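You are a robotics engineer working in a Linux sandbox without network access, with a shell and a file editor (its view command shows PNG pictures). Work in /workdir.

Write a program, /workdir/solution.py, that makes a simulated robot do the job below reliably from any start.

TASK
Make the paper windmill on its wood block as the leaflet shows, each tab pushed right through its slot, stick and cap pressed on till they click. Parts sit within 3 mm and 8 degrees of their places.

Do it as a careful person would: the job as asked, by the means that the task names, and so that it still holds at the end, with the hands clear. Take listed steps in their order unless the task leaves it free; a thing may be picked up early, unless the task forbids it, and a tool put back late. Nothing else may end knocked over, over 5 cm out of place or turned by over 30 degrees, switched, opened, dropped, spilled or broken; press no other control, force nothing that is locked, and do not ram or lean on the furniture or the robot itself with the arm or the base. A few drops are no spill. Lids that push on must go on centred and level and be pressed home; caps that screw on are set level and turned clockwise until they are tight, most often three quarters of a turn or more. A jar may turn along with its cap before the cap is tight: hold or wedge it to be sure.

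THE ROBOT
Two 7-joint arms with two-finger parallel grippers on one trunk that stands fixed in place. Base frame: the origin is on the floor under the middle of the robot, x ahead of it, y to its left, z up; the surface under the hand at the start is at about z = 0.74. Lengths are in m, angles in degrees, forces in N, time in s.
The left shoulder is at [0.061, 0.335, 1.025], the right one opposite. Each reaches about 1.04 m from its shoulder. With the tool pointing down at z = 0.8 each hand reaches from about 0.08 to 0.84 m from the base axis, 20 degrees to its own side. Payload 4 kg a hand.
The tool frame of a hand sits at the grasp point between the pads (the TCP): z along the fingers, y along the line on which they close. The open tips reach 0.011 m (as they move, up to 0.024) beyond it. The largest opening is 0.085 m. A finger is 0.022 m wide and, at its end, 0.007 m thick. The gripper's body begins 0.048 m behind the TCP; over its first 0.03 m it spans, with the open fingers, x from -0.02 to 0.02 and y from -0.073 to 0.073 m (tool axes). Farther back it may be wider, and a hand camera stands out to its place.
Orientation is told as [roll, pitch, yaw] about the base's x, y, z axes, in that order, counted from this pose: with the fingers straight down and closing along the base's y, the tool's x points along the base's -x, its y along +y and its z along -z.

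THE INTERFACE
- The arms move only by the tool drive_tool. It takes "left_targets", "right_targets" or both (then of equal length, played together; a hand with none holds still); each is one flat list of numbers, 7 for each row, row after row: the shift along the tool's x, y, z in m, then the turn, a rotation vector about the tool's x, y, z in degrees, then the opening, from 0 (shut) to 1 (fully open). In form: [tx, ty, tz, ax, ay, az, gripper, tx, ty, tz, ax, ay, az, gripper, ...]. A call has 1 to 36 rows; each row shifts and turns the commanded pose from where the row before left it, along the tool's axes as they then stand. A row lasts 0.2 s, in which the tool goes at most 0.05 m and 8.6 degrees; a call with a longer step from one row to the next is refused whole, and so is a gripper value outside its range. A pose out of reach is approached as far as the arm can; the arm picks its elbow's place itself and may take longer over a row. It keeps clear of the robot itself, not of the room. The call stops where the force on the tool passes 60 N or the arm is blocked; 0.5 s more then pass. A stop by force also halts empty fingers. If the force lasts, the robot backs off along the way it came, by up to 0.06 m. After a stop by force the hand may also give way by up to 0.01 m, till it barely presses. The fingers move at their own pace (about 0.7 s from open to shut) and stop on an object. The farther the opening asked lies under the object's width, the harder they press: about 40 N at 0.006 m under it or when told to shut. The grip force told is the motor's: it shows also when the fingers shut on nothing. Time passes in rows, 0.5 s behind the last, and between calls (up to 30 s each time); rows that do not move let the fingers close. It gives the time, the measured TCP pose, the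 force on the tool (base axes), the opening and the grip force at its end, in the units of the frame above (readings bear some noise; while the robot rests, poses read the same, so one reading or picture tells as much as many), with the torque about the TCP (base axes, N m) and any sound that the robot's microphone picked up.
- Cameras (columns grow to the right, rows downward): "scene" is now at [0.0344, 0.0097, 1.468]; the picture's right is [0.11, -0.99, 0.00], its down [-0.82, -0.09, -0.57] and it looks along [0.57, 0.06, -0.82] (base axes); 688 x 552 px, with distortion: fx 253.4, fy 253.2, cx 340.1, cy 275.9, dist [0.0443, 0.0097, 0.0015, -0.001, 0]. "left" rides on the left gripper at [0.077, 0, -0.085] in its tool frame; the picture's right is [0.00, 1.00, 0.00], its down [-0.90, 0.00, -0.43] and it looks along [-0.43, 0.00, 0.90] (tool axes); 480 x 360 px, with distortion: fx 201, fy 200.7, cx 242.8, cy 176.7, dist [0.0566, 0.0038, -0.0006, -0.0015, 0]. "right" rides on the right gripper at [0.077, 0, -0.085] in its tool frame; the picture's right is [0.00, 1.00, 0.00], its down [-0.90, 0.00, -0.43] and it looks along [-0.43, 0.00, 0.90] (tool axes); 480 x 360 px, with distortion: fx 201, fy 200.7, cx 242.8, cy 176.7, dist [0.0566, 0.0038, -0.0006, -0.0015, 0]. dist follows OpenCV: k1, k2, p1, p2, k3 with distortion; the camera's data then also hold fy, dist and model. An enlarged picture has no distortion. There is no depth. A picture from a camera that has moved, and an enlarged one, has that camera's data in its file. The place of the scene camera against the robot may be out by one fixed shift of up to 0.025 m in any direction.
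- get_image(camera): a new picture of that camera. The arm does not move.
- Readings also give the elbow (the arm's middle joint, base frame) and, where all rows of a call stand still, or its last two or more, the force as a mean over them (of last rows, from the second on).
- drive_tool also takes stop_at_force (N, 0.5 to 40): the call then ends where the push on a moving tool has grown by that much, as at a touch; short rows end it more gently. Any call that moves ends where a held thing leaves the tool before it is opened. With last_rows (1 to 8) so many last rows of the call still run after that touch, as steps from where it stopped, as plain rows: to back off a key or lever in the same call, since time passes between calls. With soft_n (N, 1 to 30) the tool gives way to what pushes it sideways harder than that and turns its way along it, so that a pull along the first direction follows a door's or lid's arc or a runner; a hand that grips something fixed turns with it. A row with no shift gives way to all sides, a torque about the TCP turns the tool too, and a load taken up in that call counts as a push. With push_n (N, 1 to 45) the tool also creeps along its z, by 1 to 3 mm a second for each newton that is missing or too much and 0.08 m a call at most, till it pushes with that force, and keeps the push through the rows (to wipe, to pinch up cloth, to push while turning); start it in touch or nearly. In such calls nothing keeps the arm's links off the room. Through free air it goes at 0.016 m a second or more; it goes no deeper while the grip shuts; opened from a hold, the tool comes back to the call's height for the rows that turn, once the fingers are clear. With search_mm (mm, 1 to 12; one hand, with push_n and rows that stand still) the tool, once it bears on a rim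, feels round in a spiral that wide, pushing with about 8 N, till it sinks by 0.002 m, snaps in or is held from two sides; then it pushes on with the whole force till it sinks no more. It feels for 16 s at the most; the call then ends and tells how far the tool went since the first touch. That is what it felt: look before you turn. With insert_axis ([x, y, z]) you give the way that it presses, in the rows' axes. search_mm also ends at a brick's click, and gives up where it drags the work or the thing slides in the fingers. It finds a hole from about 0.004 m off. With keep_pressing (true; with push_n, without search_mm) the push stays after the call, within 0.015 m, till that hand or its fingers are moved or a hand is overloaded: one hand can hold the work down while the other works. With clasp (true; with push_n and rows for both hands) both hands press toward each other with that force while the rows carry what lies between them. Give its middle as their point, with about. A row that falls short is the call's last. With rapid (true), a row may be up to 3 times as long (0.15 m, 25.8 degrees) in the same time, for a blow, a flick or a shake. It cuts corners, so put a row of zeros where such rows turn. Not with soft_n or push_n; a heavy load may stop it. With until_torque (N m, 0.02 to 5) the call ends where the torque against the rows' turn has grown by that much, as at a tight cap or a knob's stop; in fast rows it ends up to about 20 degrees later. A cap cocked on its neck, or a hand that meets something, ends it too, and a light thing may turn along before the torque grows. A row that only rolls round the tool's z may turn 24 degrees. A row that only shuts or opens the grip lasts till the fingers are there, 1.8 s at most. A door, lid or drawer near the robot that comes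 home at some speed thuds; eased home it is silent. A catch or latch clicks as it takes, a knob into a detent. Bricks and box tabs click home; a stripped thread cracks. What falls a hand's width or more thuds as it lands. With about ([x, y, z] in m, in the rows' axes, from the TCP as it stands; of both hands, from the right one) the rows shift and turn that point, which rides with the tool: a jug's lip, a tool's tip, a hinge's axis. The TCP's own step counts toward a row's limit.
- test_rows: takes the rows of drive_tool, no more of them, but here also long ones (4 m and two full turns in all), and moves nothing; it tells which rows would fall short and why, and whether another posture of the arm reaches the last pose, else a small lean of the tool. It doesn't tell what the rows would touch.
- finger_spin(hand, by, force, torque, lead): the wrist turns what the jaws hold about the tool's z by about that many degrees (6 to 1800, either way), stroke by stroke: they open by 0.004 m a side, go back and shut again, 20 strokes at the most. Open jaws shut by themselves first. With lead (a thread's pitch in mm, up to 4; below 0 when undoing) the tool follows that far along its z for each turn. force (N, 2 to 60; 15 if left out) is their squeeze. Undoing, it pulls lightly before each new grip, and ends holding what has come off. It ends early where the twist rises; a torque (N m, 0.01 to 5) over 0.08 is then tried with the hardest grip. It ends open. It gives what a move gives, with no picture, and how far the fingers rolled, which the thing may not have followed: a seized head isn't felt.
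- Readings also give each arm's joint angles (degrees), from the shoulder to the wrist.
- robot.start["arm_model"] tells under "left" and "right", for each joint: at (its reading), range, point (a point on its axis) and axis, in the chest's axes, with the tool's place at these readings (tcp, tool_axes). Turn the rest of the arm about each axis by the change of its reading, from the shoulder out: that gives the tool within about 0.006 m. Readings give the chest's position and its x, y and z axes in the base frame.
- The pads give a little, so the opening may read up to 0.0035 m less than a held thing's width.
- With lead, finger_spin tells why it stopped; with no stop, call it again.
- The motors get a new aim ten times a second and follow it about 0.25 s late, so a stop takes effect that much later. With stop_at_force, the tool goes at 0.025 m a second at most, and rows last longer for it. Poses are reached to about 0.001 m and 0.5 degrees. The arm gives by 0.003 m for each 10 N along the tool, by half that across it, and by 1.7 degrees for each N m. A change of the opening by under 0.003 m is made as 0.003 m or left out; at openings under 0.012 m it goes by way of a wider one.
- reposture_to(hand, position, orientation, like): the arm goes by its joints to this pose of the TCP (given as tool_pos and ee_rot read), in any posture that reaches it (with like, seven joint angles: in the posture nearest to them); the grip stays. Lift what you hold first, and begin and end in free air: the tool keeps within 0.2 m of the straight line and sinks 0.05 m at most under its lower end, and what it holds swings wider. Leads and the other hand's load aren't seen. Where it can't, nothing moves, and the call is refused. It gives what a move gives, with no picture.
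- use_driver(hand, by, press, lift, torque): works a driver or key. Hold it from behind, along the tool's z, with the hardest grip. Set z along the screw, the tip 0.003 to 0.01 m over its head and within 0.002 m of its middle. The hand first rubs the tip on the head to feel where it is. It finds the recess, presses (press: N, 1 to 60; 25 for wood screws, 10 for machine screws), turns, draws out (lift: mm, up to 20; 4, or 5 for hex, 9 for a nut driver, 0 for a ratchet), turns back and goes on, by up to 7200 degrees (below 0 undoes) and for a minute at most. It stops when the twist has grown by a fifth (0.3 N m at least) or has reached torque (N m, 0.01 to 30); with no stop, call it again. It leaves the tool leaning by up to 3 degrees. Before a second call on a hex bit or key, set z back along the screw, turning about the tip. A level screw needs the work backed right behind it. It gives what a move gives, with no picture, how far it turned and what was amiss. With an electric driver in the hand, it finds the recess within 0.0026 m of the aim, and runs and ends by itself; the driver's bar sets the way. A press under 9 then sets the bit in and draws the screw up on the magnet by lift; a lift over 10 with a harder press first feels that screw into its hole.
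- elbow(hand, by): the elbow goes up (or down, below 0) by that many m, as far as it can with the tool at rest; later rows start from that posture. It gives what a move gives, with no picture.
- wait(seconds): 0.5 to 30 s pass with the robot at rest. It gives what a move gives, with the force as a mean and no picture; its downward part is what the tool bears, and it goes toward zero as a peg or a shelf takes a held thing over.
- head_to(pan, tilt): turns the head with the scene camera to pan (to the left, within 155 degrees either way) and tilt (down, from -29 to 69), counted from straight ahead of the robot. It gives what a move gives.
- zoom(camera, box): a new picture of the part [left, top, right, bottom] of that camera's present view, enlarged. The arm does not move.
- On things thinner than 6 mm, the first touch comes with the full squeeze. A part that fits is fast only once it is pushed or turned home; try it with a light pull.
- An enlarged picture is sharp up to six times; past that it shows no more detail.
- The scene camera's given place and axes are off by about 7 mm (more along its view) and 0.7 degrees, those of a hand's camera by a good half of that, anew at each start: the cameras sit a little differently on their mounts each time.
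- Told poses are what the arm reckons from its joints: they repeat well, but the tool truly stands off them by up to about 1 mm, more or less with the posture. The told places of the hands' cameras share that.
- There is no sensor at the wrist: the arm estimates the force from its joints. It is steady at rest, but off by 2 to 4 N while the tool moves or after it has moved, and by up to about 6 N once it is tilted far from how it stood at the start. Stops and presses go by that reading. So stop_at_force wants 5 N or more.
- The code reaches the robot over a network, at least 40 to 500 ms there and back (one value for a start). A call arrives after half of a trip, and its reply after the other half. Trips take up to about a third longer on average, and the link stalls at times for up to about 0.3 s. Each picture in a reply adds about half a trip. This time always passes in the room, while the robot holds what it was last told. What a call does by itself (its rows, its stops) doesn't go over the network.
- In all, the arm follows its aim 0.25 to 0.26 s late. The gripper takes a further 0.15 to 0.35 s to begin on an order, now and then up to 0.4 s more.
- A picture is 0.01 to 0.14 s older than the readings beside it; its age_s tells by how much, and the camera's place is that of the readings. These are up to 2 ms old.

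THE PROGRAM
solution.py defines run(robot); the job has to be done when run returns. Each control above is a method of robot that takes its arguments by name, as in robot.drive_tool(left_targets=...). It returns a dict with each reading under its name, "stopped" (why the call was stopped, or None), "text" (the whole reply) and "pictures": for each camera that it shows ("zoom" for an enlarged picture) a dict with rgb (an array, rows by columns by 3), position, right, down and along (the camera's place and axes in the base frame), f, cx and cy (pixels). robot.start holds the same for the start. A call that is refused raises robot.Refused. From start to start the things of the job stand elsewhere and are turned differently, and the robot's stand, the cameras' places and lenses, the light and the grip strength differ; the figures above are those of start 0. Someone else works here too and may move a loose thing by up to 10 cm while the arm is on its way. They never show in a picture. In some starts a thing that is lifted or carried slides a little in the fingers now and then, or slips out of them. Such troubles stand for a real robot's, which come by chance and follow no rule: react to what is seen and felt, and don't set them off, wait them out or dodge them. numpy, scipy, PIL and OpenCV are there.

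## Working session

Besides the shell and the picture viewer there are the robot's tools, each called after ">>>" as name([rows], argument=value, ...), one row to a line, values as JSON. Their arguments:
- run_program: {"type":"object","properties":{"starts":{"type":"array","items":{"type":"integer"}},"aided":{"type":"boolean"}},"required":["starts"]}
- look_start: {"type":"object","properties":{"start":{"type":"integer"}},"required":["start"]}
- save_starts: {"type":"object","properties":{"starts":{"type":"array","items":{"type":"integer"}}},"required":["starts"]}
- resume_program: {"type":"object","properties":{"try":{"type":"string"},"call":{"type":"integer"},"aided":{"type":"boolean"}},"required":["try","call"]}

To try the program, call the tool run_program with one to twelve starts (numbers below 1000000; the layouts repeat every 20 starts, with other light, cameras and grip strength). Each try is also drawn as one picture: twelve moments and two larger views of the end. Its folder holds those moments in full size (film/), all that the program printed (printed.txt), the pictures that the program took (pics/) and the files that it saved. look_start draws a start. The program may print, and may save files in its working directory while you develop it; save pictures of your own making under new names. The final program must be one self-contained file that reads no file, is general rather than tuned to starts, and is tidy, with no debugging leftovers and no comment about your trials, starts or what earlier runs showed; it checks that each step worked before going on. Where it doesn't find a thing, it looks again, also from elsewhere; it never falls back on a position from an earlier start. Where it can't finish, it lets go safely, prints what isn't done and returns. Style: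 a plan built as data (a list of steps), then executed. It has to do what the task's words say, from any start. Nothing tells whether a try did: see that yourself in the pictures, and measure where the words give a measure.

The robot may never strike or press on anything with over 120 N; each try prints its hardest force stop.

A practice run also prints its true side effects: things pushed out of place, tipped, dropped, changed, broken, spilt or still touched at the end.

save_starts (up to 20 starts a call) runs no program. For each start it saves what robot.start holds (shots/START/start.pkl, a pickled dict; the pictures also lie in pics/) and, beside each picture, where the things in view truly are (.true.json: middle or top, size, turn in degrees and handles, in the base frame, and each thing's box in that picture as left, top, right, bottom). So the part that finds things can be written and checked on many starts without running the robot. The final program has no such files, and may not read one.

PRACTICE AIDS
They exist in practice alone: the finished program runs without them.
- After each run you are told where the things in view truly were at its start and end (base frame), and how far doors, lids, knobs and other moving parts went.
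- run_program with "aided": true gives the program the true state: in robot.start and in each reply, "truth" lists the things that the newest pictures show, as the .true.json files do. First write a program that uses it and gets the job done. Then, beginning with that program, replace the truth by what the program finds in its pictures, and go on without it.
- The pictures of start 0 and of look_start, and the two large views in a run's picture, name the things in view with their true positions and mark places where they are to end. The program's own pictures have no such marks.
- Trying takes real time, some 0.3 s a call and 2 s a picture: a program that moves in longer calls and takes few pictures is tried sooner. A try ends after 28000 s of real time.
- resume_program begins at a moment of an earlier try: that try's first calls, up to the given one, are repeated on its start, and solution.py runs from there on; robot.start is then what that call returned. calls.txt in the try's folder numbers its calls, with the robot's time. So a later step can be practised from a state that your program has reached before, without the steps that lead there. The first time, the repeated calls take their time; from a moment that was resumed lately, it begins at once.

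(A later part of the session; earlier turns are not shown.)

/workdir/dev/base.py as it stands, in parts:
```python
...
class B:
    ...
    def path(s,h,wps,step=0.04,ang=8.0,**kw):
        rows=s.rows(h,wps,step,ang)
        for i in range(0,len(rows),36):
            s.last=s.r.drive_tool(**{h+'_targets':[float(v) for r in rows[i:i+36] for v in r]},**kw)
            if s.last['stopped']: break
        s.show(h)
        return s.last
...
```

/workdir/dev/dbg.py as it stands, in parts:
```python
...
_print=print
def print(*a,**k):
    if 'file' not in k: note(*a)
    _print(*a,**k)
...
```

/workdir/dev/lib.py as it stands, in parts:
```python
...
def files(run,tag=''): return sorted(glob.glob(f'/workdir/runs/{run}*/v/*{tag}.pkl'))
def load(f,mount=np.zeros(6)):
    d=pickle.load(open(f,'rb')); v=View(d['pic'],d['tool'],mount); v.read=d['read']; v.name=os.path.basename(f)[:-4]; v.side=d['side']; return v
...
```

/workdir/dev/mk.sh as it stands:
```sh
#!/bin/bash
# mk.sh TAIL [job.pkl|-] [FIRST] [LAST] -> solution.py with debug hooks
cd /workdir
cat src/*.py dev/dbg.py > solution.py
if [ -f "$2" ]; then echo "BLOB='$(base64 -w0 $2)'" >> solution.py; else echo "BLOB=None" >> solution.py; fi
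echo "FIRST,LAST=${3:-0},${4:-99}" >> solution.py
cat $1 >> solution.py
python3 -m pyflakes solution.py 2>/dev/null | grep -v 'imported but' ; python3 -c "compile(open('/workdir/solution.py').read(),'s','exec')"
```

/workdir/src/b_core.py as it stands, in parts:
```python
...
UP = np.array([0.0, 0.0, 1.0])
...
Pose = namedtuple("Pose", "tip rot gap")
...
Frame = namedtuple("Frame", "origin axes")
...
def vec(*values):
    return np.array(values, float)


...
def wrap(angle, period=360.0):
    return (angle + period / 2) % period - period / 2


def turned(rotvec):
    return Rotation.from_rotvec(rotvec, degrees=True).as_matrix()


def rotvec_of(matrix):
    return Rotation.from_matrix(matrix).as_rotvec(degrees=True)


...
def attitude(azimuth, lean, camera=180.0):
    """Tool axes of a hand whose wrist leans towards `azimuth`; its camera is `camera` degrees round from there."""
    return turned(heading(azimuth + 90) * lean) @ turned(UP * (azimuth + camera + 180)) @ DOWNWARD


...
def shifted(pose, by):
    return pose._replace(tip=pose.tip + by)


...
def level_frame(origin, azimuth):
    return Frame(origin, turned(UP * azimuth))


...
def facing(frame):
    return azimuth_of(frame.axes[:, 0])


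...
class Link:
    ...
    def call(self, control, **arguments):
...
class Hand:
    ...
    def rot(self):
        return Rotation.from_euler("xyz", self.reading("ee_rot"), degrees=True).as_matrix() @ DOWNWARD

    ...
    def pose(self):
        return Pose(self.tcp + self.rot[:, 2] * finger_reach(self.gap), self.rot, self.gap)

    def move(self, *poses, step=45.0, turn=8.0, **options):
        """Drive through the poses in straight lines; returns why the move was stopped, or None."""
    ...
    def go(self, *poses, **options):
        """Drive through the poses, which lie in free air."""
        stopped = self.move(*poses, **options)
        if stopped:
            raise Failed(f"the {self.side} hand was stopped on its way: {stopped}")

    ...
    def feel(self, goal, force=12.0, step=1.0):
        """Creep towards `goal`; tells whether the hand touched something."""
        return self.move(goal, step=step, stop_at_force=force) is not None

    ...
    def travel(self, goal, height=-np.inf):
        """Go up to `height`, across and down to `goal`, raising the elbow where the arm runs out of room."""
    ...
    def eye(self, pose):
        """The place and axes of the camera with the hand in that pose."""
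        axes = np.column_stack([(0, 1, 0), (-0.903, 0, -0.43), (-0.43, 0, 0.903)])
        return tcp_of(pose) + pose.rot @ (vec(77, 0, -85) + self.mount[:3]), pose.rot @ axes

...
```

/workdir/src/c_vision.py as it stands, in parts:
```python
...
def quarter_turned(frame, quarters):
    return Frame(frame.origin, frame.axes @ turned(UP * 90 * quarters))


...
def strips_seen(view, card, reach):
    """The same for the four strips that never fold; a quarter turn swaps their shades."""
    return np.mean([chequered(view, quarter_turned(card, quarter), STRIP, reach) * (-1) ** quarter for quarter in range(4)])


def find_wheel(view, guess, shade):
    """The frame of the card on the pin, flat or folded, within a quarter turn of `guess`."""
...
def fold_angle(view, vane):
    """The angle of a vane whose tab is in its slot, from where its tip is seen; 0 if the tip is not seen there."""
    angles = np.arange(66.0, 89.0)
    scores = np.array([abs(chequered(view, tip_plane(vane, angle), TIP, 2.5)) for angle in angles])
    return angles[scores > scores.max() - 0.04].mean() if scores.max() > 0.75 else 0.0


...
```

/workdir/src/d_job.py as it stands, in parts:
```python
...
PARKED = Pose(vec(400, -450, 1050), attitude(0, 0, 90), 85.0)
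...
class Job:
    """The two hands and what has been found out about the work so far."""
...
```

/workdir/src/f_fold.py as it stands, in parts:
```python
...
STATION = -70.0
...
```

```bash
cd /workdir
python3 - <<'E'
exec(open('/workdir/dev/lib.py').read())
for f in files('031_start29')[8:18]:
    v=load(f); d={t['name']:t for t in v.read.get('truth',[])}
    print(v.name,v.read['t'],[(n[-6:],[round(1000*x) for x in d[n]['centre']],d[n]['tilt'],d[n]['yaw']) for n in ('bamboo handle','pinned stick') if n in d])
E
awk '$1>=36 && $1<=58' runs/031_start29/log.txt | sed 's/J \[.*\] E \[[^]]*\]//' | cut -c1-200; sed -n 1,25p runs/031_start29/notes.txt
```

```text
019_s1 35.9 [('handle', [475, -398, 791], 0, -90.0), (' stick', [477, 180, 781], 0, 0.0)]
025_s1 45.3 [('handle', [475, -398, 791], 0, -90.0), (' stick', [509, -287, 832], 0, -90.0)]
038_s3 62.8 [('handle', [475, -398, 791], 0, -90.0), (' stick', [475, -287, 810], 0, -90.0)]
042_s4 69.6 [('handle', [475, -398, 791], 0, -90.0), (' stick', [475, -287, 810], 0, -90.0)]
044_s4 75.7 [('handle', [475, -398, 791], 0, -90.0), (' stick', [475, -287, 810], 0, -90.0)]
051_s4 87.0 [('handle', [475, -398, 791], 0, -90.0), (' stick', [475, -287, 810], 0, -90.0)]
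058_s4 96.5 [('handle', [474, -398, 795], 1, -91.0), (' stick', [476, -286, 811], 1, -91.0)]
060_s5 99.1 [('handle', [474, -398, 795], 1, -91.0), (' stick', [476, -286, 811], 1, -91.0)]
070_s5 120.2 [('handle', [474, -398, 795], 1, -91.0), (' stick', [476, -286, 811], 1, -91.0)]
072_s5 121.4 [('handle', [474, -398, 795], 1, -91.0), (' stick', [476, -286, 811], 1, -91.0)]
36 s2 60.5 l 2 [ 474.3 -323.9  829.8] [0.5, 18.9, 90.5] w 0.0 F [-1.1, -0.1, 0.6]  
37 s3 62.8 l 6 [ 471.1 -215.2  859.2] [0.4, 37.2, 99.9] w 0.0605 F [-1.0, 1.4, 1.5]  
39 s4 65.7 l 8 [472.6  65.2 975. ] [-0.9, 23.4, 93.8] w 0.0756 F [-2.0, 0.4, 0.0]  
40 s4 67.8 l 0 [472.5  65.1 974.7] [-0.9, 23.4, 93.8] w 0.0756 F [-3.4, 1.1, -1.0]  
41 s4 69.6 l 6 [ 473.   266.8 1029.4] [-0.1, 14.0, 90.1] w 0.0837 F [-0.4, 0.3, -1.0]  
43 s4 75.7 l 20 [604.  286.2 824.7] [0.1, 36.9, -134.8] w 0.0616 F [-2.1, 1.7, -0.5]  
45 s4 77.3 l 2 [603.9 291.5 798.8] [0.1, 36.8, -134.8] w 0.0283 F [-1.8, 1.1, 0.7]  
46 s4 78.8 l 5 [604.7 290.7 780.2] [-0.2, 37.2, -135.1] w 0.0283 F [-0.7, 0.1, 0.0]  
47 s4 79.8 l 2 [603.7 291.1 779.3] [0.1, 36.8, -134.9] w 0.0283 F [-0.3, 1.2, -0.4]  
48 s4 81.0 l 1 [603.7 291.1 779.4] [0.1, 36.8, -134.9] w 0.0165 F [-1.0, 1.0, -0.5]  
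49 s4 82.1 l 3 [603.6 291.7 809.6] [0.1, 36.8, -134.9] w 0.0165 F [-0.8, 1.9, -1.2]  
50 s4 87.0 l 21 [ 473.8 -218.5  865.4] [-0.3, 37.2, 99.6] w 0.0165 F [-1.1, 0.7, 0.4]  
52 s4 88.0 l 2 [ 473.9 -215.2  855.9] [-0.1, 36.9, 99.8] w 0.0165 F [-2.0, 0.4, -0.5]  
53 s4 89.0 l 2 [ 475.4 -217.2  859.2] [-0.2, 37.0, 99.8] w 0.0165 F [-2.3, 0.6, -0.5]  
54 s4 91.4 l 9 [ 475.  -216.   850.6] [-0.5, 37.7, 99.5] w 0.0165 F [-3.1, -2.2, 1.8]  
55 s4 94.0 l 10 [ 475.1 -216.2  824.1] [-0.5, 37.7, 99.5] w 0.0165 F [-2.1, -2.7, 2.7]  
56 s4 95.1 l 1 [ 475.2 -214.8  823.1] [-0.6, 37.5, 99.2] w 0.0232 F [-1.9, 1.1, 0.8]  
57 s4 96.5 l 4 [ 475.5 -215.1  869. ] [-0.6, 37.6, 99.1] w 0.0232 F [-2.3, 0.2, 0.5]  
#13 == saved s0 t 25.1
#19 stick [477.54 179.28 765.78] -0.25 lean 20
#25 in hand [0.49 0.63 1.15] -0.3
#27 stick down [-0.49  0.18  1.76] [-1.8  1.6  2.5] 0
#30 == saved s1 t 51.7
#33 press 5 [ 0.65 -1.82  0.85] [-2.   1.7  6.6] 0
#34 press 7 [ 0.85 -1.69  0.38] [-2.1  0.4 12.9] 0
#35 press 8.5 [ 0.63 -1.4  -0.69] [-2.6  0.9 20.2] 1
#36 == saved s2 t 60.5
#38 pin [ 476.08 -224.53  793.68] [-63.15  -0.17   0.  ]
#38 == saved s3 t 62.8
#48 take [-0.41 -0.2  -0.25] 16.5
#51 held [ 0.17 -1.91  0.  ] 244.51
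#53 settle 2 [ 0.54 -0.93  0.79] [0.18 0.11 0.14]
#54 entered -0.63 [ 0.23  0.04 -5.63] [-3.1 -2.2  1.8]
#55 down False [ 0.33 -0.16  2.57] [-2.1 -2.7  2.7] 1
#58 on pin [(array([ 0.79, -0.38,  0.  ]), np.float64(255.56))]
#58 == saved s4 t 96.5
#60 card [-0.01  0.33 -0.41] -45.21
#66 pinch 1.1 [ 0.8 -0.4 -0.9]
#70 card in hand [-0.9   3.26 -0.53] [-0.31  0.08  1.14] [-1.31  3.5  11.24]
#72 card in hand [-0.17 -0.35 -0.13] [ 0.01 -0.02 -0.  ] [ 0.12 -0.15  4.51]
#76 card on pin [-0.28  0.13 -0.17] [ 0.03 -0.02 -0.  ] [-0.05 -0.12 -7.06] [ 1.8 -1.  -1.8]
#82 card left [ 0.52 -1.02  0.36] [-1.28  0.13 -0.87]
#82 == saved s5 t 133.1
```

```bash
cd /workdir; for s in 22 23; do echo == $s; grep " s18 " runs/031_start$s/log.txt | tail -7 | sed 's/J \[.*\] E \[[^]]*\]//' | cut -c1-160; grep -A12 "saved s17" runs/031_start$s/notes.txt; done; python3 - <<'E'
exec(open('/workdir/dev/lib.py').read())
for s in range(20,32):
    seen={}
    for f in files('031_start%d'%s):
        v=load(f)
        for t in v.read.get('truth',[]):
            if t['name'] in('hub bead','pin cap','pinned stick','windmill card'):
                c=np.array(t['centre'])*1000
                if c[2]>782: continue
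                L=seen.setdefault(t['name'],[])
                if not any(np.linalg.norm(c-p)<4 for p,_ in L): L.append((c,v.name))
    print(s,{k:[(p.round().astype(int).tolist(),n) for p,n in L] for k,L in seen.items() if len(L)>(2 if k=='hub bead' else 1)})
E
```

```text
== 22
327 s18 598.8 l 3 [556.8 333.8 811.2] [-0.1, 37.2, -120.0] w 0.0156 F [0.5, 1.8, 4.5]  
328 s18 604.0 l 22 [ 470.7 -118.5  866.7] [-0.2, 37.0, 99.7] w 0.0156 F [-0.1, -0.8, 0.9]  
330 s18 605.1 l 2 [ 472.7 -118.5  860.9] [-0.2, 36.9, 99.8] w 0.0156 F [1.9, -0.1, 3.1]  
331 s18 607.5 l 9 [ 472.4 -118.7  854. ] [-0.2, 36.9, 99.8] w 0.0156 F [0.6, 0.3, 1.7]  
332 s18 608.5 l 2 [ 473.1 -119.   852.1] [-0.3, 37.0, 99.7] w 0.0156 F [1.1, 2.2, 2.7]  
333 s18 609.7 l 1 [ 472.7 -118.9  850.9] [-0.2, 37.0, 99.7] w 0.0209 F [0.5, 1.5, 1.6]   heard: snap
334 s18 611.0 l 4 [ 472.5 -119.1  896.4] [-0.3, 37.0, 99.7] w 0.0209 F [1.0, 0.5, -0.4]  
#316 == saved s17 t 577.7
#326 take [-0.24  0.18 -0.18] 15.6
#329 held [-0.32  0.32  0.  ] 166.32
#331 entered 0.45 [ 0.06 -0.05 -4.55] [0.6 0.3 1.7]
#332 down False [ 0.79 -0.38  3.28] [1.1 2.2 2.7] 5
#335 on pin [(array([ 0.7, -0.5,  0. ]), np.float64(192.32))]
#335 == saved s18 t 611.0
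#338 press 5 [ 1.26 -0.59  0.86] [ 0.3  1.6 10.6] 6
#339 press 7 [ 1.78 -0.64  0.51] [-0.6  3.3 21.8] 6
#340 press 8.5 [ 2.33 -1.08  0.08] [-1.9  5.  34.8] 6
#341 press 10 [ 2.63 -1.26 -0.14] [-0.1  8.5 46.1] 6
#342 Trying to press the cap on: the cap did not click.
#346 press 5 [ 1.71 -0.08  0.46] [-0.9  0.9 10.6] 6
== 23
332 s18 625.8 l 3 [635.5 318.1 812.5] [0.4, 37.0, 165.2] w 0.0156 F [0.2, -2.1, 0.5]  
333 s18 629.4 l 14 [ 523.  -117.9  866. ] [-0.1, 36.9, 100.0] w 0.0156 F [0.4, -2.1, -0.4]  
335 s18 630.9 l 2 [ 524.  -116.4  861.6] [-0.1, 36.9, 100.1] w 0.0156 F [0.8, -2.9, -0.6]  
336 s18 633.3 l 9 [ 523.8 -116.4  854.5] [-0.1, 36.9, 100.1] w 0.0156 F [1.0, -3.6, -0.6]  
337 s18 634.2 l 1 [ 523.9 -116.5  852.4] [-0.1, 36.9, 100.1] w 0.0156 F [0.3, -2.8, 0.2]  
338 s18 635.4 l 1 [ 523.9 -116.5  852.3] [-0.1, 36.9, 100.1] w 0.0207 F [0.4, -2.9, -0.1]   heard: snap
339 s18 636.9 l 4 [ 523.5 -116.2  897.7] [-0.2, 36.8, 100.1] w 0.0207 F [0.4, -2.1, -1.8]  
#323 == saved s17 t 609.6
#331 take [-0.43 -0.03  0.66] 15.6
#334 held [-1.25 -0.97  0.  ] 177.25
#336 entered -0.01 [ 0.11 -0.08 -5.01] [ 1.  -3.6 -0.6]
#337 down False [ 0.21 -0.18  2.59] [ 0.3 -2.8  0.2] 5
#340 on pin [(array([ 0.76, -0.04,  0.  ]), np.float64(190.92000000000002))]
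#340 == saved s18 t 636.9
#343 press 5 [ 1.05 -0.19  0.28] [ 0.8 -0.7  6. ] 6
#344 press 7 [ 1.62 -0.43 -0.15] [-0.1  1.7 16.5] 6
#345 press 8.5 [ 2.01 -0.6  -0.47] [-1.1  3.7 27.3] 6
#346 press 10 [ 2.03 -0.68 -0.62] [-0.3  4.2 38.5] 6
#347 Trying to press the cap on: the cap did not click.
#351 press 5 [ 1.01 -0.3   0.3 ] [ 0.8 -1.6  5.5] 6
20 {}
21 {'hub bead': [([514, 374, 746], '002_s0'), ([455, 278, 757], '002_s0'), ([455, 238, 757], '041_s4'), ([456, 221, 757], '042_s4'), ([456, 210, 757], '044_s4')]}
22 {}
23 {}
24 {'pin cap': [([491, 447, 749], '002_s0'), ([514, 331, 759], '346_s18')]}
25 {'hub bead': [([543, 383, 748], '002_s0'), ([640, 303, 757], '002_s0'), ([667, 281, 757], '327_s17')]}
26 {}
27 {}
28 {'hub bead': [([427, 401, 757], '002_s0'), ([408, 307, 757], '002_s0'), ([495, 385, 757], '053_s4')]}
29 {}
30 {}
31 {}
```

```bash
cd /workdir; python3 - <<'E'
exec(open('/workdir/dev/lib.py').read())
import collections
R=collections.defaultdict(list)
for s in range(20,32):
    for f in files('031_start%d'%s):
        v=load(f)
        if v.side=='scene': continue
        e=1000*np.array(v.read[v.side+'_tool_pos'])+v.tool@vec(77,0,-85)-v.origin
        R[(v.name[4:],v.side)].append(e)
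for k,e in R.items():
    e=np.array(e); n=np.linalg.norm(e-np.median(e,0),axis=1); print(k,len(e),np.median(e,0),'spread med %.2f max %.2f'%(np.median(n),n.max()))
E
```

```text
('s0', 'left') 60 [-0.08 -0.48  0.33] spread med 1.15 max 1.99
('s1', 'left') 48 [-0.05 -0.51  0.47] spread med 1.24 max 2.33
('s3', 'left') 12 [-0.21 -0.33  0.53] spread med 1.34 max 2.03
('s4', 'left') 54 [ 0.07 -0.48  0.4 ] spread med 1.10 max 2.37
('s5', 'left') 74 [-0.17 -0.37  0.31] spread med 1.20 max 2.12
('s6', 'right') 55 [ 0.14 -0.75 -0.17] spread med 0.95 max 1.85
('s7', 'right') 53 [ 0.29 -1.02 -0.18] spread med 0.70 max 2.30
('s8', 'right') 44 [ 0.17 -0.83 -0.08] spread med 1.06 max 2.21
('s9', 'right') 42 [ 0.24 -0.76 -0.15] spread med 1.06 max 2.47
('s10', 'right') 40 [ 0.3  -0.87 -0.16] spread med 0.97 max 2.17
('s11', 'right') 40 [ 0.19 -0.71 -0.1 ] spread med 0.94 max 2.07
('s12', 'right') 41 [ 0.22 -0.71 -0.17] spread med 1.05 max 2.07
('s13', 'right') 40 [ 0.25 -0.67 -0.18] spread med 0.91 max 2.10
('s14', 'right') 40 [ 0.17 -0.48 -0.15] spread med 0.96 max 1.75
('s15', 'right') 29 [ 0.57 -0.71 -0.16] spread med 0.57 max 2.19
('s16', 'left') 8 [ 0.01 -0.57  0.39] spread med 1.10 max 1.69
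('s17', 'left') 33 [ 0.22 -0.5   0.41] spread med 1.01 max 2.49
('s18', 'left') 34 [ 0.19 -0.54  0.38] spread med 1.21 max 1.96
('s20', 'left') 6 [-0.4  -0.38  0.56] spread med 1.42 max 1.71
```

```bash
cd /workdir; python3 - <<'E'
exec(open('/workdir/dev/lib.py').read())
import collections
R=collections.defaultdict(list)
for s in range(20,32):
    L={'left':[],'right':[]}
    for f in files('031_start%d'%s):
        v=load(f)
        if v.side=='scene': continue
        L[v.side].append((v.name,v.tool.T@(v.origin-1000*np.array(v.read[v.side+'_tool_pos'])),v.tool))
    for side,l in L.items():
        if not l: continue
        m=np.median([e for _,e,_ in l],0)
        if s<24: print(s,side,m)
        for n,e,t in l: R[(n[4:],side)].append(t@(e-m))
        if s==29 and side=='left':
            for n,e,t in l[:16]: print('   ',n,t@(e-m))
for k,e in R.items():
    e=np.array(e); n=np.linalg.norm(e,axis=1); print(k,len(e),'med %.2f max %.2f'%(np.median(n),n.max()))
E
```

```text
20 left [ 75.92  -0.02 -85.17]
20 right [ 77.22  -1.4  -84.47]
21 left [ 76.11   0.82 -84.93]
21 right [ 76.56  -1.09 -84.51]
22 left [ 76.3    0.1  -85.01]
22 right [ 77.09  -0.93 -84.56]
23 left [ 76.63   0.84 -84.83]
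23 right [ 76.26  -0.73 -84.66]
    005_s0 [ 0.88 -1.04  0.77]
    007_s0 [ 1.07 -1.76  0.56]
    009_s0 [ 0.05 -1.02  0.25]
    011_s0 [ 0.3  -0.25  0.15]
    013_s0 [ 0.59 -0.05  0.01]
    015_s1 [0.23 0.09 0.27]
    017_s1 [ 0.52  0.24 -0.21]
    019_s1 [-0.19 -1.29  0.15]
    025_s1 [0.4  0.14 0.28]
    038_s3 [ 0.49 -0.09 -0.31]
    042_s4 [-0.02  0.04  0.36]
    044_s4 [ 0.01 -1.88 -0.26]
    051_s4 [-0.34 -0.1  -0.62]
    058_s4 [ 0.12 -0.2  -0.09]
    060_s5 [ 0.28 -0.1  -0.03]
    070_s5 [ 0.15 -0.07  0.02]
('s0', 'left') 60 med 1.32 max 2.92
('s1', 'left') 48 med 0.54 max 1.92
('s3', 'left') 12 med 0.38 max 1.04
('s4', 'left') 54 med 0.42 max 2.66
('s5', 'left') 74 med 0.33 max 0.90
('s6', 'right') 55 med 0.54 max 2.10
('s7', 'right') 53 med 0.30 max 0.91
('s8', 'right') 44 med 0.33 max 1.28
('s9', 'right') 42 med 0.25 max 1.12
('s10', 'right') 40 med 0.32 max 0.56
('s11', 'right') 40 med 0.26 max 0.91
('s12', 'right') 41 med 0.31 max 1.01
('s13', 'right') 40 med 0.29 max 0.62
('s14', 'right') 40 med 0.29 max 0.78
('s15', 'right') 29 med 0.30 max 0.58
('s16', 'left') 8 med 0.38 max 0.81
('s17', 'left') 33 med 0.50 max 2.98
('s18', 'left') 34 med 0.49 max 3.05
('s20', 'left') 6 med 0.33 max 0.75
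```

```bash
cd /workdir; cat > dev/x3.py <<'E'
def run(robot):
    job=Job(robot); h=job.left
    job.right.travel(PARKED)
    P=Pose(vec(475,-225,850),attitude(100,37),10.0); Q=Pose(vec(600,290,850),attitude(225,37),10.0)
    def trace(tag,goal):
        o=[h.pose.tip-goal.tip]; t=[job.link.readings['t']]
        for i in range(3): job.link.call('wait',seconds=0.5); o.append(h.pose.tip-goal.tip); t.append(job.link.readings['t'])
        _print(tag,*[x.round(1) for x in o],rotvec_of(h.rot@goal.rot.T).round(1),round(t[1]-t[0],1))
    for k in range(3):
        h.travel(Q,880); trace('Q',Q); h.travel(P,880); trace('P',P)
        for s in ((1,2,-7),(0,0,7),(0.5,-0.5,0)):
            g=shifted(h.pose,vec(*s)); h.go(*[g]*(k+1)); trace('step%d'%k,g)
        g=shifted(h.pose,-UP*7); h.go(g,g,step=1); trace('slow',g)
        g=shifted(h.pose,-UP*25); h.feel(g,12,3); trace('feel',g)
E
dev/mk.sh dev/x3.py - 0 0
```

```text
(no output)
```

>>> run_program(starts=[29], aided=true)

```text
start 29: the program ran to its end; ended at 123 s after 86 calls; force stops 0; side effects: none; picture: runs/033_start29/film.png
truly, at the start (base frame, m): hub bead middle [0.388, 0.231, 0.757], turned 89.0 degrees; hub bead middle [0.608, 0.297, 0.757], turned -152.0 degrees; windmill card middle [0.475, 0.015, 0.776], turned -45.0 degrees; pinned stick middle [0.477, 0.18, 0.781], turned 0.0 degrees; pin cap middle [0.615, 0.222, 0.76], turned 46.0 degrees; windmill card fourth tip middle [0.421, -0.071, 0.776], turned to -0.0 degrees (shut 149.0, open 0.0); windmill card fourth vane middle [0.461, -0.057, 0.776], turned to -0.0 degrees (shut 80.0, open 0.0); windmill card first tip middle [0.561, -0.039, 0.776], turned to -0.0 degrees (shut 149.0, open 0.0); paper windmill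 board middle [0.475, -0.105, 0.765], turned -90.0 degrees; windmill card third vane middle [0.403, 0.029, 0.776], turned to -0.0 degrees (shut 80.0, open 0.0); windmill card first vane middle [0.547, 0.001, 0.776], turned to -0.0 degrees (shut 80.0, open 0.0); windmill card second tip middle [0.529, 0.101, 0.776], turned to -0.0 degrees (shut 149.0, open 0.0); windmill card third tip middle [0.389, 0.069, 0.776], turned to -0.0 degrees (shut 149.0, open 0.0); windmill card second vane middle [0.489, 0.087, 0.776], turned to -0.0 degrees (shut 80.0, open 0.0); bamboo handle middle [0.475, -0.398, 0.791], turned -90.0 degrees
truly, at the end (base frame, m): hub bead middle [0.388, 0.231, 0.757], turned 89.0 degrees; hub bead middle [0.608, 0.297, 0.757], turned -152.0 degrees; windmill card middle [0.475, 0.015, 0.776], turned -45.0 degrees; pinned stick middle [0.477, 0.18, 0.781], turned 0.0 degrees; pin cap middle [0.615, 0.222, 0.76], turned 46.0 degrees; paper windmill board middle [0.475, -0.105, 0.765], turned -90.0 degrees; windmill card fourth tip middle [0.421, -0.071, 0.776], turned to -0.0 degrees (shut 149.0, open 0.0); windmill card fourth vane middle [0.461, -0.057, 0.776], turned to -0.0 degrees (shut 80.0, open 0.0); bamboo handle middle [0.475, -0.398, 0.791], turned -90.0 degrees; windmill card first tip middle [0.561, -0.039, 0.776], turned to -0.0 degrees (shut 149.0, open 0.0); windmill card first vane middle [0.547, 0.001, 0.776], turned to -0.0 degrees (shut 80.0, open 0.0); windmill card third vane middle [0.403, 0.029, 0.776], turned to -0.0 degrees (shut 80.0, open 0.0); windmill card third tip middle [0.389, 0.069, 0.776], turned to -0.0 degrees (shut 149.0, open 0.0); windmill card second vane middle [0.489, 0.087, 0.776], turned to -0.0 degrees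 (shut 80.0, open 0.0); windmill card second tip middle [0.529, 0.101, 0.776], turned to -0.0 degrees (shut 149.0, open 0.0); paper windmill leaflet middle [0.828, -0.212, 0.873], turned -108.0 degrees
truly, parts that move: windmill card fourth tip turns from 149 (shut) to 0 (open) degrees: -0 at the start, -0 to -0 on the way, -0 at the end; windmill card fourth vane turns from 80 (shut) to 0 (open) degrees: -0 at the start, -0 to -0 on the way, -0 at the end; windmill card first tip turns from 149 (shut) to 0 (open) degrees: -0 at the start, -0 to -0 on the way, -0 at the end; windmill card third vane turns from 80 (shut) to 0 (open) degrees: -0 at the start, -0 to -0 on the way, -0 at the end; windmill card first vane turns from 80 (shut) to 0 (open) degrees: -0 at the start, -0 to -0 on the way, -0 at the end; windmill card second tip turns from 149 (shut) to 0 (open) degrees: -0 at the start, -0 to -0 on the way, -0 at the end; windmill card third tip turns from 149 (shut) to 0 (open) degrees: -0 at the start, -0 to -0 on the way, -0 at the end; windmill card second vane turns from 80 (shut) to 0 (open) degrees: -0 at the start, -0 to -0 on the way, -0 at the end
Q [0.5 1.  0.2] [0.5 0.9 0.6] [0.5 0.9 0.5] [0.5 0.9 0.5] [-0.  -0.3  0. ] 1.0
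P [ 1.4 -0.8 -0. ] [ 1.4 -0.7  0.1] [ 1.4 -0.7 -0. ] [ 1.4 -0.7 -0. ] [0.1 0.2 0.1] 1.1
step0 [ 0.5 -0.  -0.6] [ 0.4 -0.1 -0.2] [ 0.4  0.  -0.3] [ 0.4  0.  -0.3] [0. 0. 0.] 1.0
step0 [-0.3  0.5  0.3] [-0.4  0.4 -0.2] [-0.4  0.3 -0.1] [-0.4  0.3 -0.1] [0. 0. 0.] 1.0
step0 [0.6 0.4 0.1] [0.6 0.4 0.1] [0.6 0.4 0.1] [0.6 0.4 0.1] [0. 0. 0.] 1.1
slow [-0.1 -0.2  0. ] [-0.2 -0.2  0.1] [-0.2 -0.2  0.1] [-0.2 -0.2  0.1] [0. 0. 0.] 1.0
feel [-0.4  0.2 -0.3] [-0.3  0.2 -0.2] [-0.3  0.2 -0.2] [-0.4  0.2 -0.2] [0. 0. 0.] 1.1
Q [-1.1  0.4  0.5] [-1.2  0.2  0.4] [-1.2  0.2  0.4] [-1.2  0.3  0.4] [-0.1  0.1  0.2] 1.0
P [-0.7 -0.   0.2] [-0.6  0.4 -1.7] [-0.6  0.4 -1.6] [-0.6  0.4 -1.7] [-0.1 -0.1 -0.1] 1.0
step1 [-0.   0.   0.4] [0.  0.  0.5] [-0.   0.   0.4] [-0.   0.   0.4] [ 0.1  0.  -0. ] 1.1
step1 [-0.3 -0.   0.4] [-0.4  0.1  0.1] [-0.4  0.1  0.2] [-0.4  0.1  0.2] [-0.1 -0.   0. ] 1.1
step1 [ 0.5 -0.7 -0. ] [ 0.5 -0.6  0.1] [ 0.5 -0.6  0.1] [ 0.5 -0.7  0.1] [0. 0. 0.] 1.0
slow [ 0.1  0.6 -0.1] [0.2 0.5 0.2] [0.2 0.5 0.1] [0.2 0.5 0.1] [ 0.1  0.  -0. ] 1.0
feel [-0.6  0.2 -0.5] [-0.5  0.2 -0.3] [-0.5  0.2 -0.3] [-0.5  0.2 -0.3] [0. 0. 0.] 1.1
Q [0.2 0.8 0.7] [0.  0.7 0.5] [0.  0.7 0.5] [0.  0.7 0.5] [ 0.2 -0.1 -0.1] 1.1
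P [ 1.7 -0.4  1. ] [ 1.7 -0.4  1.3] [ 1.7 -0.4  1.2] [ 1.7 -0.4  1.2] [-0.3  0.1  0.2] 1.1
step2 [-0.9  0.   0. ] [-0.9 -0.1  0.3] [-0.9 -0.1  0.2] [-0.9 -0.1  0.2] [0. 0. 0.] 1.0
step2 [ 0.7  0.2 -0.1] [ 0.6  0.3 -0.3] [ 0.6  0.2 -0.2] [ 0.6  0.3 -0.2] [0. 0. 0.] 1.0
step2 [-0.8 -0.6  0. ] [-0.7 -0.6  0.1] [-0.7 -0.6  0.1] [-0.7 -0.5  0.1] [0. 0. 0.] 1.1
slow [ 0.8 -0.3  0.3] [ 0.8 -0.3  0.4] [ 0.8 -0.3  0.4] [ 0.8 -0.3  0.4] [0. 0. 0.] 1.1
feel [-0.1  0.2 -1. ] [-0.1  0.2 -0.6] [-0.1  0.2 -0.6] [-0.1  0.2 -0.6] [0. 0. 0.] 1.0
```

```bash
cd /workdir; cat > /tmp/w1.py <<'E'
exec(open('/workdir/dev/lib.py').read())
import time
from multiprocessing import Pool
note=lambda *a: None
def jobof(run,s):
    d=pickle.load(open(f'runs/{run}/job_{s}.pkl','rb')); return d
def cases(run):
    if not os.path.exists(f'runs/{run}/job_s6.pkl'): return []
    d=jobof(run,'s6'); hub=Frame(*d['hub'][1]); shade=d['shade'][1]; out=[]
    for f in files(run):
        k=int(os.path.basename(f)[5:-4])
        if k>=7 and (k<=16 or k==20): out.append((run,f,hub,shade,d['_h'],Frame(*d['card'][1])))
    return out
def wheel2(view,guess,shade):
    def frame(x): return Frame(guess.origin+vec(x[0],x[1],0),turned(vec(x[3],x[4],0))@turned(UP*(facing(guess)+x[2])))
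    def misfit(x,reach): return -shade*strips_seen(view,frame(x),reach)
    best=min((vec(0,0,t,0,0) for t in range(-90,90,2)),key=lambda x:misfit(x,5))
    for reach in (5,2):
        simplex=best+np.r_[np.zeros((1,5)),np.eye(5)]*reach/3
        best=minimize(misfit,best,(reach,),'Nelder-Mead',options={'initial_simplex':simplex,'xatol':0.05,'fatol':0.01}).x
    return frame(best),-misfit(best,2),best
def one(c):
    run,f,hub,shade,H,card=c
    side=pickle.load(open(f,'rb'))['side']; v=load(f,H[side][0]); d={t['name']:t for t in v.read.get('truth',[])}
    if 'windmill card' not in d: return None
    t=d['windmill card']; base=hub if side=='right' else card
    g=level_frame(base.origin,t['yaw']+7)
    tr=[d.get('windmill card %s vane'%n,{}).get('now',np.nan) for n in ('first','second','third','fourth')]
    w0=find_wheel(v,g,shade); t0=time.process_time(); w,sc,x=wheel2(v,g,shade); dt=time.process_time()-t0
    a0=[fold_angle(v,quarter_turned(w0,n)) if w0 else -1 for n in range(4)]
    a1=[fold_angle(v,quarter_turned(w,n)) for n in range(4)]
    st=int(round(wrap(STATION-t['yaw'])/90))%4; at=abs(wrap(STATION-t['yaw']-90*st))<6
    return dict(run=run,name=v.name,side=side,tilt=t['tilt'],x=x,dyaw=wrap(facing(w)-t['yaw']),dpos=w.origin-1000*np.array(t['centre']),s0=shade*strips_seen(v,w0,2) if w0 else 0,s1=sc,tr=tr,a0=a0,a1=a1,st=st,at=at,dt=dt)
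if __name__=='__main__':
    C=sum((cases('031_start%d'%s) for s in range(20,32)),[])
    R=[r for r in Pool(os.cpu_count()).map(one,C) if r]; pickle.dump(R,open('/tmp/R.pkl','wb'))
    print(len(R),np.mean([r['dt'] for r in R]))
    for r in R:
        s=r['st']; bad=r['s0']<0.42 or r['s1']<0.45 or abs(r['dyaw'])>1.5 or (r['at'] and r['tr'][s]>60 and (abs(r['a0'][s]-r['tr'][s])>2.5 or abs(r['a1'][s]-r['tr'][s])>2.5)) or (r['at'] and r['tr'][s]<60 and r['a1'][s]>0)
        if bad: print(r['run'][4:],r['name'],r['tilt'],r['x'][[0,1,3,4]].round(1),'dyaw %.1f s %.2f %.2f'%(r['dyaw'],r['s0'],r['s1']),r['at'],r['tr'][s],r['a0'][s],r['a1'][s])
E
nproc; time python3 /tmp/w1.py
```

```text
2
383 0.14647705056657964
start20 122_s7 3 [ 1.9 -1.6 -3.1 -1. ] dyaw -0.3 s 0.46 0.67 True 72.6 76.0 72.5
start20 128_s7 3 [ 2.2 -1.2 -3.3 -0.9] dyaw 0.1 s 0.46 0.66 True 78.0 0.0 77.0
start20 131_s7 3 [ 1.3 -1.1 -3.1 -0.6] dyaw -0.1 s 0.48 0.65 True 78.0 81.0 77.0
start20 134_s7 3 [ 1.2 -1.5 -3.2 -0.5] dyaw -0.3 s 0.48 0.64 True 78.0 0.0 77.0
start20 162_s7 2 [ 2.1 -1.4 -1.7 -0.5] dyaw -0.7 s 0.52 0.61 True 78.0 0.0 77.0
start20 166_s7 2 [ 2.1 -1.7 -2.3 -1.1] dyaw -0.6 s 0.49 0.62 True 78.0 0.0 77.0
start20 172_s7 2 [ 2.  -1.4 -2.1 -1. ] dyaw -0.5 s 0.47 0.62 True 78.2 0.0 78.0
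start21 132_s8 2 [-0.7 -1.4 -1.8 -0.9] dyaw -0.3 s 0.52 0.63 True 78.0 0.0 77.0
start21 191_s10 2 [-0.9 -1.1 -2.4 -0.4] dyaw 0.3 s 0.42 0.53 True 78.1 80.0 77.0
start21 221_s11 2 [-2.3  0.9 -1.6 -1. ] dyaw -0.2 s 0.44 0.54 True 78.0 0.0 78.0
start21 227_s11 3 [-3.   0.4 -3.  -0.4] dyaw -0.3 s 0.35 0.48 True 76.7 80.0 77.0
start21 239_s12 3 [-1.7 -0.6 -2.6 -0.3] dyaw -0.5 s 0.39 0.43 True 79.7 82.0 80.0
start21 245_s12 2 [-3.2  0.6  0.  -1.3] dyaw -0.1 s 0.41 0.45 True 77.5 79.0 79.0
start21 263_s13 3 [-2.   0.7 -3.3 -0.1] dyaw 0.1 s 0.37 0.46 True 77.1 81.0 76.0
start21 273_s13 2 [-0.3 -1.3 -1.4 -0.7] dyaw -0.8 s 0.41 0.49 True 79.2 80.0 79.0
start21 276_s14 2 [-2.2 -1.1 -2.  -0.3] dyaw -0.5 s 0.41 0.49 True 79.2 81.0 79.0
start21 295_s15 2 [-1.4  1.1 -1.8 -0.7] dyaw -0.4 s 0.41 0.50 True 79.4 82.0 79.0
start21 301_s15 4 [ 0.2  2.  -0.8  0.5] dyaw -3.2 s 0.00 0.30 False 78.9 -1 0.0
start21 302_s15 4 [-0.3  2.8  0.   0.4] dyaw -3.4 s 0.00 0.32 False 78.9 -1 85.0
start21 303_s15 4 [-0.5  2.7 -0.1  0.2] dyaw -3.1 s 0.00 0.33 False 78.9 -1 84.0
start21 304_s15 4 [ 0.1  2.7 -0.5 -0.1] dyaw -3.6 s 0.00 0.32 False 78.9 -1 0.0
start23 226_s11 2 [-0.9  1.2 -2.7 -0.1] dyaw 0.6 s 0.40 0.49 True 76.4 80.0 76.5
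start23 230_s11 2 [ 0.1 -0.5 -1.3 -0.6] dyaw -0.2 s 0.44 0.50 True 76.4 79.5 77.0
start23 239_s12 2 [-1.1 -0.2 -2.1 -0.1] dyaw 0.7 s 0.41 0.48 True 79.5 82.0 79.0
start23 263_s13 3 [-1.   0.9 -2.2 -0.8] dyaw 0.6 s 0.38 0.48 True 79.7 82.5 80.0
start23 266_s13 2 [ 0.  -0.7 -1.6 -0.7] dyaw 0.4 s 0.45 0.50 True 79.7 82.5 80.0
start23 272_s13 2 [-0.1 -0.6 -1.8 -0.6] dyaw -0.3 s 0.42 0.47 True 82.0 84.0 81.5
start23 275_s14 2 [-1.1 -0.5 -2.1 -0.5] dyaw 0.1 s 0.38 0.46 True 81.9 84.5 82.0
start24 132_s8 3 [-0.1 -0.8 -2.5 -1.2] dyaw -0.4 s 0.51 0.65 True 76.6 79.5 75.0
start26 160_s8 2 [2.9 0.5 2.  0. ] dyaw -0.6 s 0.53 0.57 True 79.4 76.5 79.5
start26 166_s8 2 [3.3 0.3 1.8 0.3] dyaw -0.1 s 0.52 0.57 True 79.5 76.5 79.5
start26 172_s8 2 [2.9 0.4 2.1 0.3] dyaw -0.6 s 0.51 0.56 True 80.7 77.5 80.5
start26 261_s12 1 [-0.   1.9 -1.   0.2] dyaw -0.7 s 0.49 0.51 True 79.4 82.0 80.5
start27 121_s7 3 [ 0.3 -1.2 -2.6 -1.1] dyaw 0.2 s 0.50 0.65 True 73.8 77.0 73.5
start27 127_s7 3 [ 0.9 -0.8 -2.2 -1.4] dyaw -0.5 s 0.50 0.63 True 78.4 81.0 77.0
start27 130_s8 2 [ 0.  -0.7 -1.9 -0.8] dyaw -0.1 s 0.53 0.64 True 78.3 81.0 77.0
start27 214_s11 2 [-2.7 -0.2 -2.4 -0.9] dyaw 0.0 s 0.43 0.53 True 78.4 81.0 78.5
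start27 220_s11 2 [-2.4 -0.3 -2.3 -0.6] dyaw -0.1 s 0.41 0.48 True 76.8 80.5 77.5
start27 232_s12 2 [-1.9 -0.9 -2.3 -0.3] dyaw -0.1 s 0.40 0.49 True 79.9 82.0 80.0
start27 241_s12 2 [-1.5 -0.7 -1.4 -0.7] dyaw -0.1 s 0.48 0.55 True 76.8 79.5 77.0
start27 256_s13 2 [-2.3  0.2 -2.7  0.2] dyaw -0.3 s 0.39 0.48 True 77.5 80.5 77.5
start27 269_s14 3 [-2.6 -0.  -2.6 -0.1] dyaw 0.1 s 0.38 0.48 True 79.7 83.0 80.0
start27 275_s14 2 [-2.7  0.  -2.5 -0.5] dyaw 0.2 s 0.45 0.53 True 77.6 80.5 77.5
start27 287_s15 2 [-2.2 -0.1 -2.2 -0.2] dyaw 0.1 s 0.46 0.53 True 79.8 82.5 80.0
start27 293_s15 2 [-2.   1.2  0.5  0.6] dyaw -1.4 s 0.44 0.35 False 79.0 81.0 82.0
start29 098_s7 2 [ 1.2 -1.5 -0.9 -0.8] dyaw 1.5 s 0.63 0.65 False -0.1 0.0 0.0
start29 156_s8 3 [-0.6 -5.1 -1.3 -0.9] dyaw 1.5 s 0.53 0.59 True 78.0 79.5 77.5
start29 160_s9 3 [-2.5 -1.3 -1.9 -0.7] dyaw 1.6 s 0.51 0.58 True 78.0 81.0 78.0
start29 186_s9 3 [-1.1 -4.5 -0.5  0.9] dyaw 1.8 s 0.43 0.42 True 79.5 81.0 81.0
start29 190_s10 4 [-1.5 -1.9 -2.3 -0.9] dyaw 1.4 s 0.41 0.51 True 79.4 82.0 79.0
start29 219_s10 4 [-0.8 -5.9 -2.8 -1.7] dyaw 1.2 s 0.40 0.51 True 78.3 82.0 78.0
start29 222_s11 4 [-1.8 -3.1 -2.7 -1.1] dyaw 1.6 s 0.42 0.50 True 78.3 82.0 78.0
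start29 228_s11 2 [-2.6 -2.1 -0.   0.1] dyaw 1.6 s 0.50 0.50 True 76.3 77.5 77.5
start29 232_s11 1 [-1.1 -4.8  0.   0. ] dyaw 1.8 s 0.50 0.50 True 76.3 76.5 76.5
start29 238_s11 3 [-0.3 -6.3  0.9 -0.8] dyaw 0.8 s 0.41 0.43 True 79.4 82.0 82.0
start29 241_s12 4 [-1.  -2.6  1.6  1.1] dyaw -0.6 s 0.00 0.33 True 79.4 -1 85.0
start29 242_s12 4 [-0.6 -3.5 -3.5 -0.9] dyaw 1.7 s 0.35 0.47 True 79.4 83.0 79.0
start29 258_s12 2 [-1.4 -4.3 -0.7 -0. ] dyaw 1.7 s 0.52 0.53 True 79.8 80.5 79.0
start29 267_s13 4 [-2.  -3.5 -3.2 -1.1] dyaw 1.7 s 0.37 0.46 True 78.3 82.0 78.5
start29 271_s13 3 [-0.4 -5.1  0.4 -1.4] dyaw 0.4 s 0.39 0.41 True 78.2 82.0 81.0
start29 277_s13 5 [-0.6 -5.6  1.4 -2.3] dyaw -0.9 s 0.36 0.38 True 81.6 85.0 0.0
start29 280_s14 5 [-1.4 -3.6 -3.8 -1.3] dyaw 1.5 s 0.00 0.48 True 81.5 -1 81.0
start29 281_s14 5 [-1.6 -3.4 -3.6 -1.5] dyaw 1.4 s 0.00 0.47 True 81.5 -1 81.0
start29 282_s14 5 [-1.5 -2.5 -0.4  1.5] dyaw -0.2 s 0.00 0.32 True 81.5 -1 86.0
start29 283_s14 5 [-1.8 -3.1 -3.5 -1.2] dyaw 1.5 s 0.00 0.46 True 81.5 -1 81.0
start30 132_s8 3 [ 1.2  0.6 -2.6 -0.9] dyaw 0.8 s 0.50 0.64 True 78.4 81.0 77.0
start30 191_s10 3 [-0.5  0.8 -2.4  0.1] dyaw 0.6 s 0.42 0.52 True 80.4 83.0 81.0
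start30 227_s11 2 [-1.   1.2 -2.   0.2] dyaw -0.3 s 0.44 0.51 True 77.0 80.0 77.5
start30 239_s12 3 [ 0.7  0.5 -2.6 -0. ] dyaw 0.2 s 0.41 0.48 True 81.1 84.0 81.0
start30 265_s13 1 [-0.6  1.9 -1.5 -0.1] dyaw 0.5 s 0.45 0.50 True 79.5 82.5 79.5
start30 277_s14 3 [-0.6  1.  -2.6  0.1] dyaw 0.1 s 0.38 0.47 True 81.5 84.0 81.0
real	0m49.201s
user	1m37.246s
sys	0m0.243s
```

```bash
cd /workdir; python3 - <<'E'
import re
s=open('/tmp/w1.py').read()
a=s.index('def wheel2'); b=s.index('def one')
s=s[:a]+'''def wheel2(view,guess,shade):
    def frame(x): return Frame(guess.origin+vec(x[0],x[1],0),turned(vec(x[3],x[4],0))@turned(UP*(facing(guess)+x[2])))
    def misfit(x,reach): return -shade*strips_seen(view,frame(x),reach)
    def fit(tilt):
        x=min((vec(0,0,t,*tilt) for t in range(-90,90,2)),key=lambda x:misfit(x,6))
        for reach in (6,2):
            simplex=x+np.r_[np.zeros((1,5)),np.eye(5)]*reach/3
            x=minimize(misfit,x,(reach,),'Nelder-Mead',options={'initial_simplex':simplex,'xatol':0.05,'fatol':0.01}).x
        return x
    best=min(map(fit,((0,0),(3,0),(-3,0),(0,3),(0,-3))),key=lambda x:misfit(x,2))
    return frame(best),-misfit(best,2),best
'''+s[b:]
s=s.replace("r['s0']<0.42 or r['s1']<0.45 or abs(r['dyaw'])>1.5","r['s1']<0.44 or abs(r['dyaw'])>2").replace("abs(r['a0'][s]-r['tr'][s])>2.5 or abs(r['a1'][s]-r['tr'][s])>2.5","abs(r['a1'][s]-r['tr'][s])>1.6")
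open('/tmp/w1.py','w').write(s)
E
time python3 /tmp/w1.py; python3 - <<'E'
import pickle,numpy as np
R=pickle.load(open('/tmp/R.pkl','rb'))
e=[r['a1'][r['st']]-r['tr'][r['st']] for r in R if r['at'] and r['tr'][r['st']]>60]; print(len(e),np.mean(e),np.std(e))
for r in R:
    if r['name'][4:] in('s16','s20') or (r['name'][4:]=='s15' and r['s1']>0.55 and not r['at']): print(r['run'][4:],r['name'],r['side'],'%.2f'%r['s1'],np.round(r['x'],1),np.round(np.array(r['a1'])-r['tr'],1),np.round(r['tr']))
E
```

```text
383 0.7495106187493463
start21 301_s15 4 [-0.9  2.4  0.1 -0.1] dyaw -3.2 s 0.00 0.34 False 78.9 -1 0.0
start21 302_s15 4 [-1.1  2.6  2.   0.6] dyaw -3.6 s 0.00 0.33 False 78.9 -1 0.0
start21 303_s15 4 [-0.7  2.5  0.8  0.1] dyaw -3.5 s 0.00 0.33 False 78.9 -1 85.0
start21 304_s15 4 [-1.1  2.6  1.5  0.2] dyaw -3.6 s 0.00 0.32 False 78.9 -1 0.0
start29 277_s13 5 [-0.4 -5.8  1.  -2.1] dyaw -0.8 s 0.36 0.38 True 81.6 85.0 86.0
256 -0.2789062499999997 0.7009649982067131
start22 295_s15 right 0.66 [-1.6  1.4 -7.5 -0.2  0. ] [-0.4 -0.3 -2.4 -1.4] [79. 79. 79. 79.]
start22 299_s16 left 0.69 [-1.8 -0.5 -6.7 -0.7  0.6] [-1.4 -1.3 -0.4 -1.4] [79. 79. 79. 79.]
start23 302_s15 right 0.63 [-0.6  1.1 -7.   0.2 -0.4] [-0.2 -1.7 -2.5 -0.3] [79. 79. 82. 79.]
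start23 306_s16 left 0.76 [-0.5 -0.  -7.2 -0.  -0.5] [-1.2 -1.7 -0.5 -0.3] [79. 79. 82. 79.]
start24 301_s15 right 0.65 [-0.6  0.9 -7.  -0.1  0.2] [ 0.4 -0.2 -2.5 -1.2] [78. 79. 79. 80.]
start24 305_s16 left 0.73 [-0.8 -1.  -7.1  0.8 -1.1] [-1.6 -2.2 -1.   1.3] [78. 79. 79. 80.]
start24 379_s20 left 0.72 [-0.9 -0.3 -7.  -1.2 -0.4] [-1.5 -1.6  0.1  0.4] [78. 79. 79. 80.]
start25 302_s15 right 0.65 [-1.6  0.  -6.7 -0.1 -0. ] [ 0.  -0.2 -2.4 -1.1] [79. 79. 79. 80.]
start25 306_s16 left 0.69 [-0.8 -0.3 -7.  -0.5  0. ] [-1.5 -1.2 -0.4 -1.1] [79. 79. 79. 80.]
start25 368_s20 left 0.69 [-0.6  0.1 -7.1 -2.6  0.3] [-1.9 -1.1  0.7 -1.1] [79. 79. 79. 80.]
start26 320_s15 right 0.63 [-0.2  1.6 -7.5 -0.1  0. ] [-0.3 -1.3 -3.2 -0.7] [79. 82. 79. 80.]
start26 324_s16 left 0.74 [ 0.5  0.4 -7.8 -0.4 -0.2] [-0.3 -0.8 -1.2 -1.2] [79. 82. 79. 80.]
start26 370_s20 left 0.74 [ 1.7  0.1 -7.1  0.4 -0.6] [ 0.3 -0.2 -1.1 -1.1] [79. 82. 79. 80.]
start27 296_s15 right 0.65 [-2.   0.3 -6.7  0.   0. ] [ 0.5 -0.4 -3.4 -0.7] [79. 79. 79. 80.]
start27 299_s16 left 0.76 [-1.5 -0.6 -6.5 -0.3 -0. ] [-0.5 -1.4 -0.9 -0.7] [79. 79. 79. 80.]
start27 346_s20 left 0.75 [-0.4 -0.5 -6.7 -0.8  0.7] [-0.9 -0.3 -0.8 -1.1] [79. 79. 79. 80.]
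start30 305_s15 right 0.64 [-0.3  1.5 -7.   0.4 -0. ] [ 0.8 -1.3 -2.7 -0.3] [80. 79. 81. 79.]
start30 310_s16 left 0.76 [ 0.1 -0.1 -7.4 -0.   0.2] [-0.7 -0.8 -0.7 -0.8] [80. 79. 81. 79.]
start30 353_s20 left 0.75 [ 0.9  0.4 -7.4  0.4 -0. ] [-0.1 -0.2 -1.1 -1.8] [80. 79. 81. 79.]
start31 308_s15 right 0.66 [-0.5  1.  -6.6 -0.   0.2] [ 0.6 -0.8 -2.4 -0.9] [79. 83. 79. 79.]
start31 312_s16 left 0.70 [-0.1  0.5 -7.3 -0.3  0.4] [ 0.1  0.2 -0.9 -0.9] [79. 83. 79. 79.]
start31 355_s20 left 0.70 [ 0.4  0.7 -7.3 -0.5 -0.2] [ 0.7 -0.3 -1.9 -1.3] [79. 83. 79. 79.]
real	2m45.227s
user	5m27.700s
sys	0m0.209s
```

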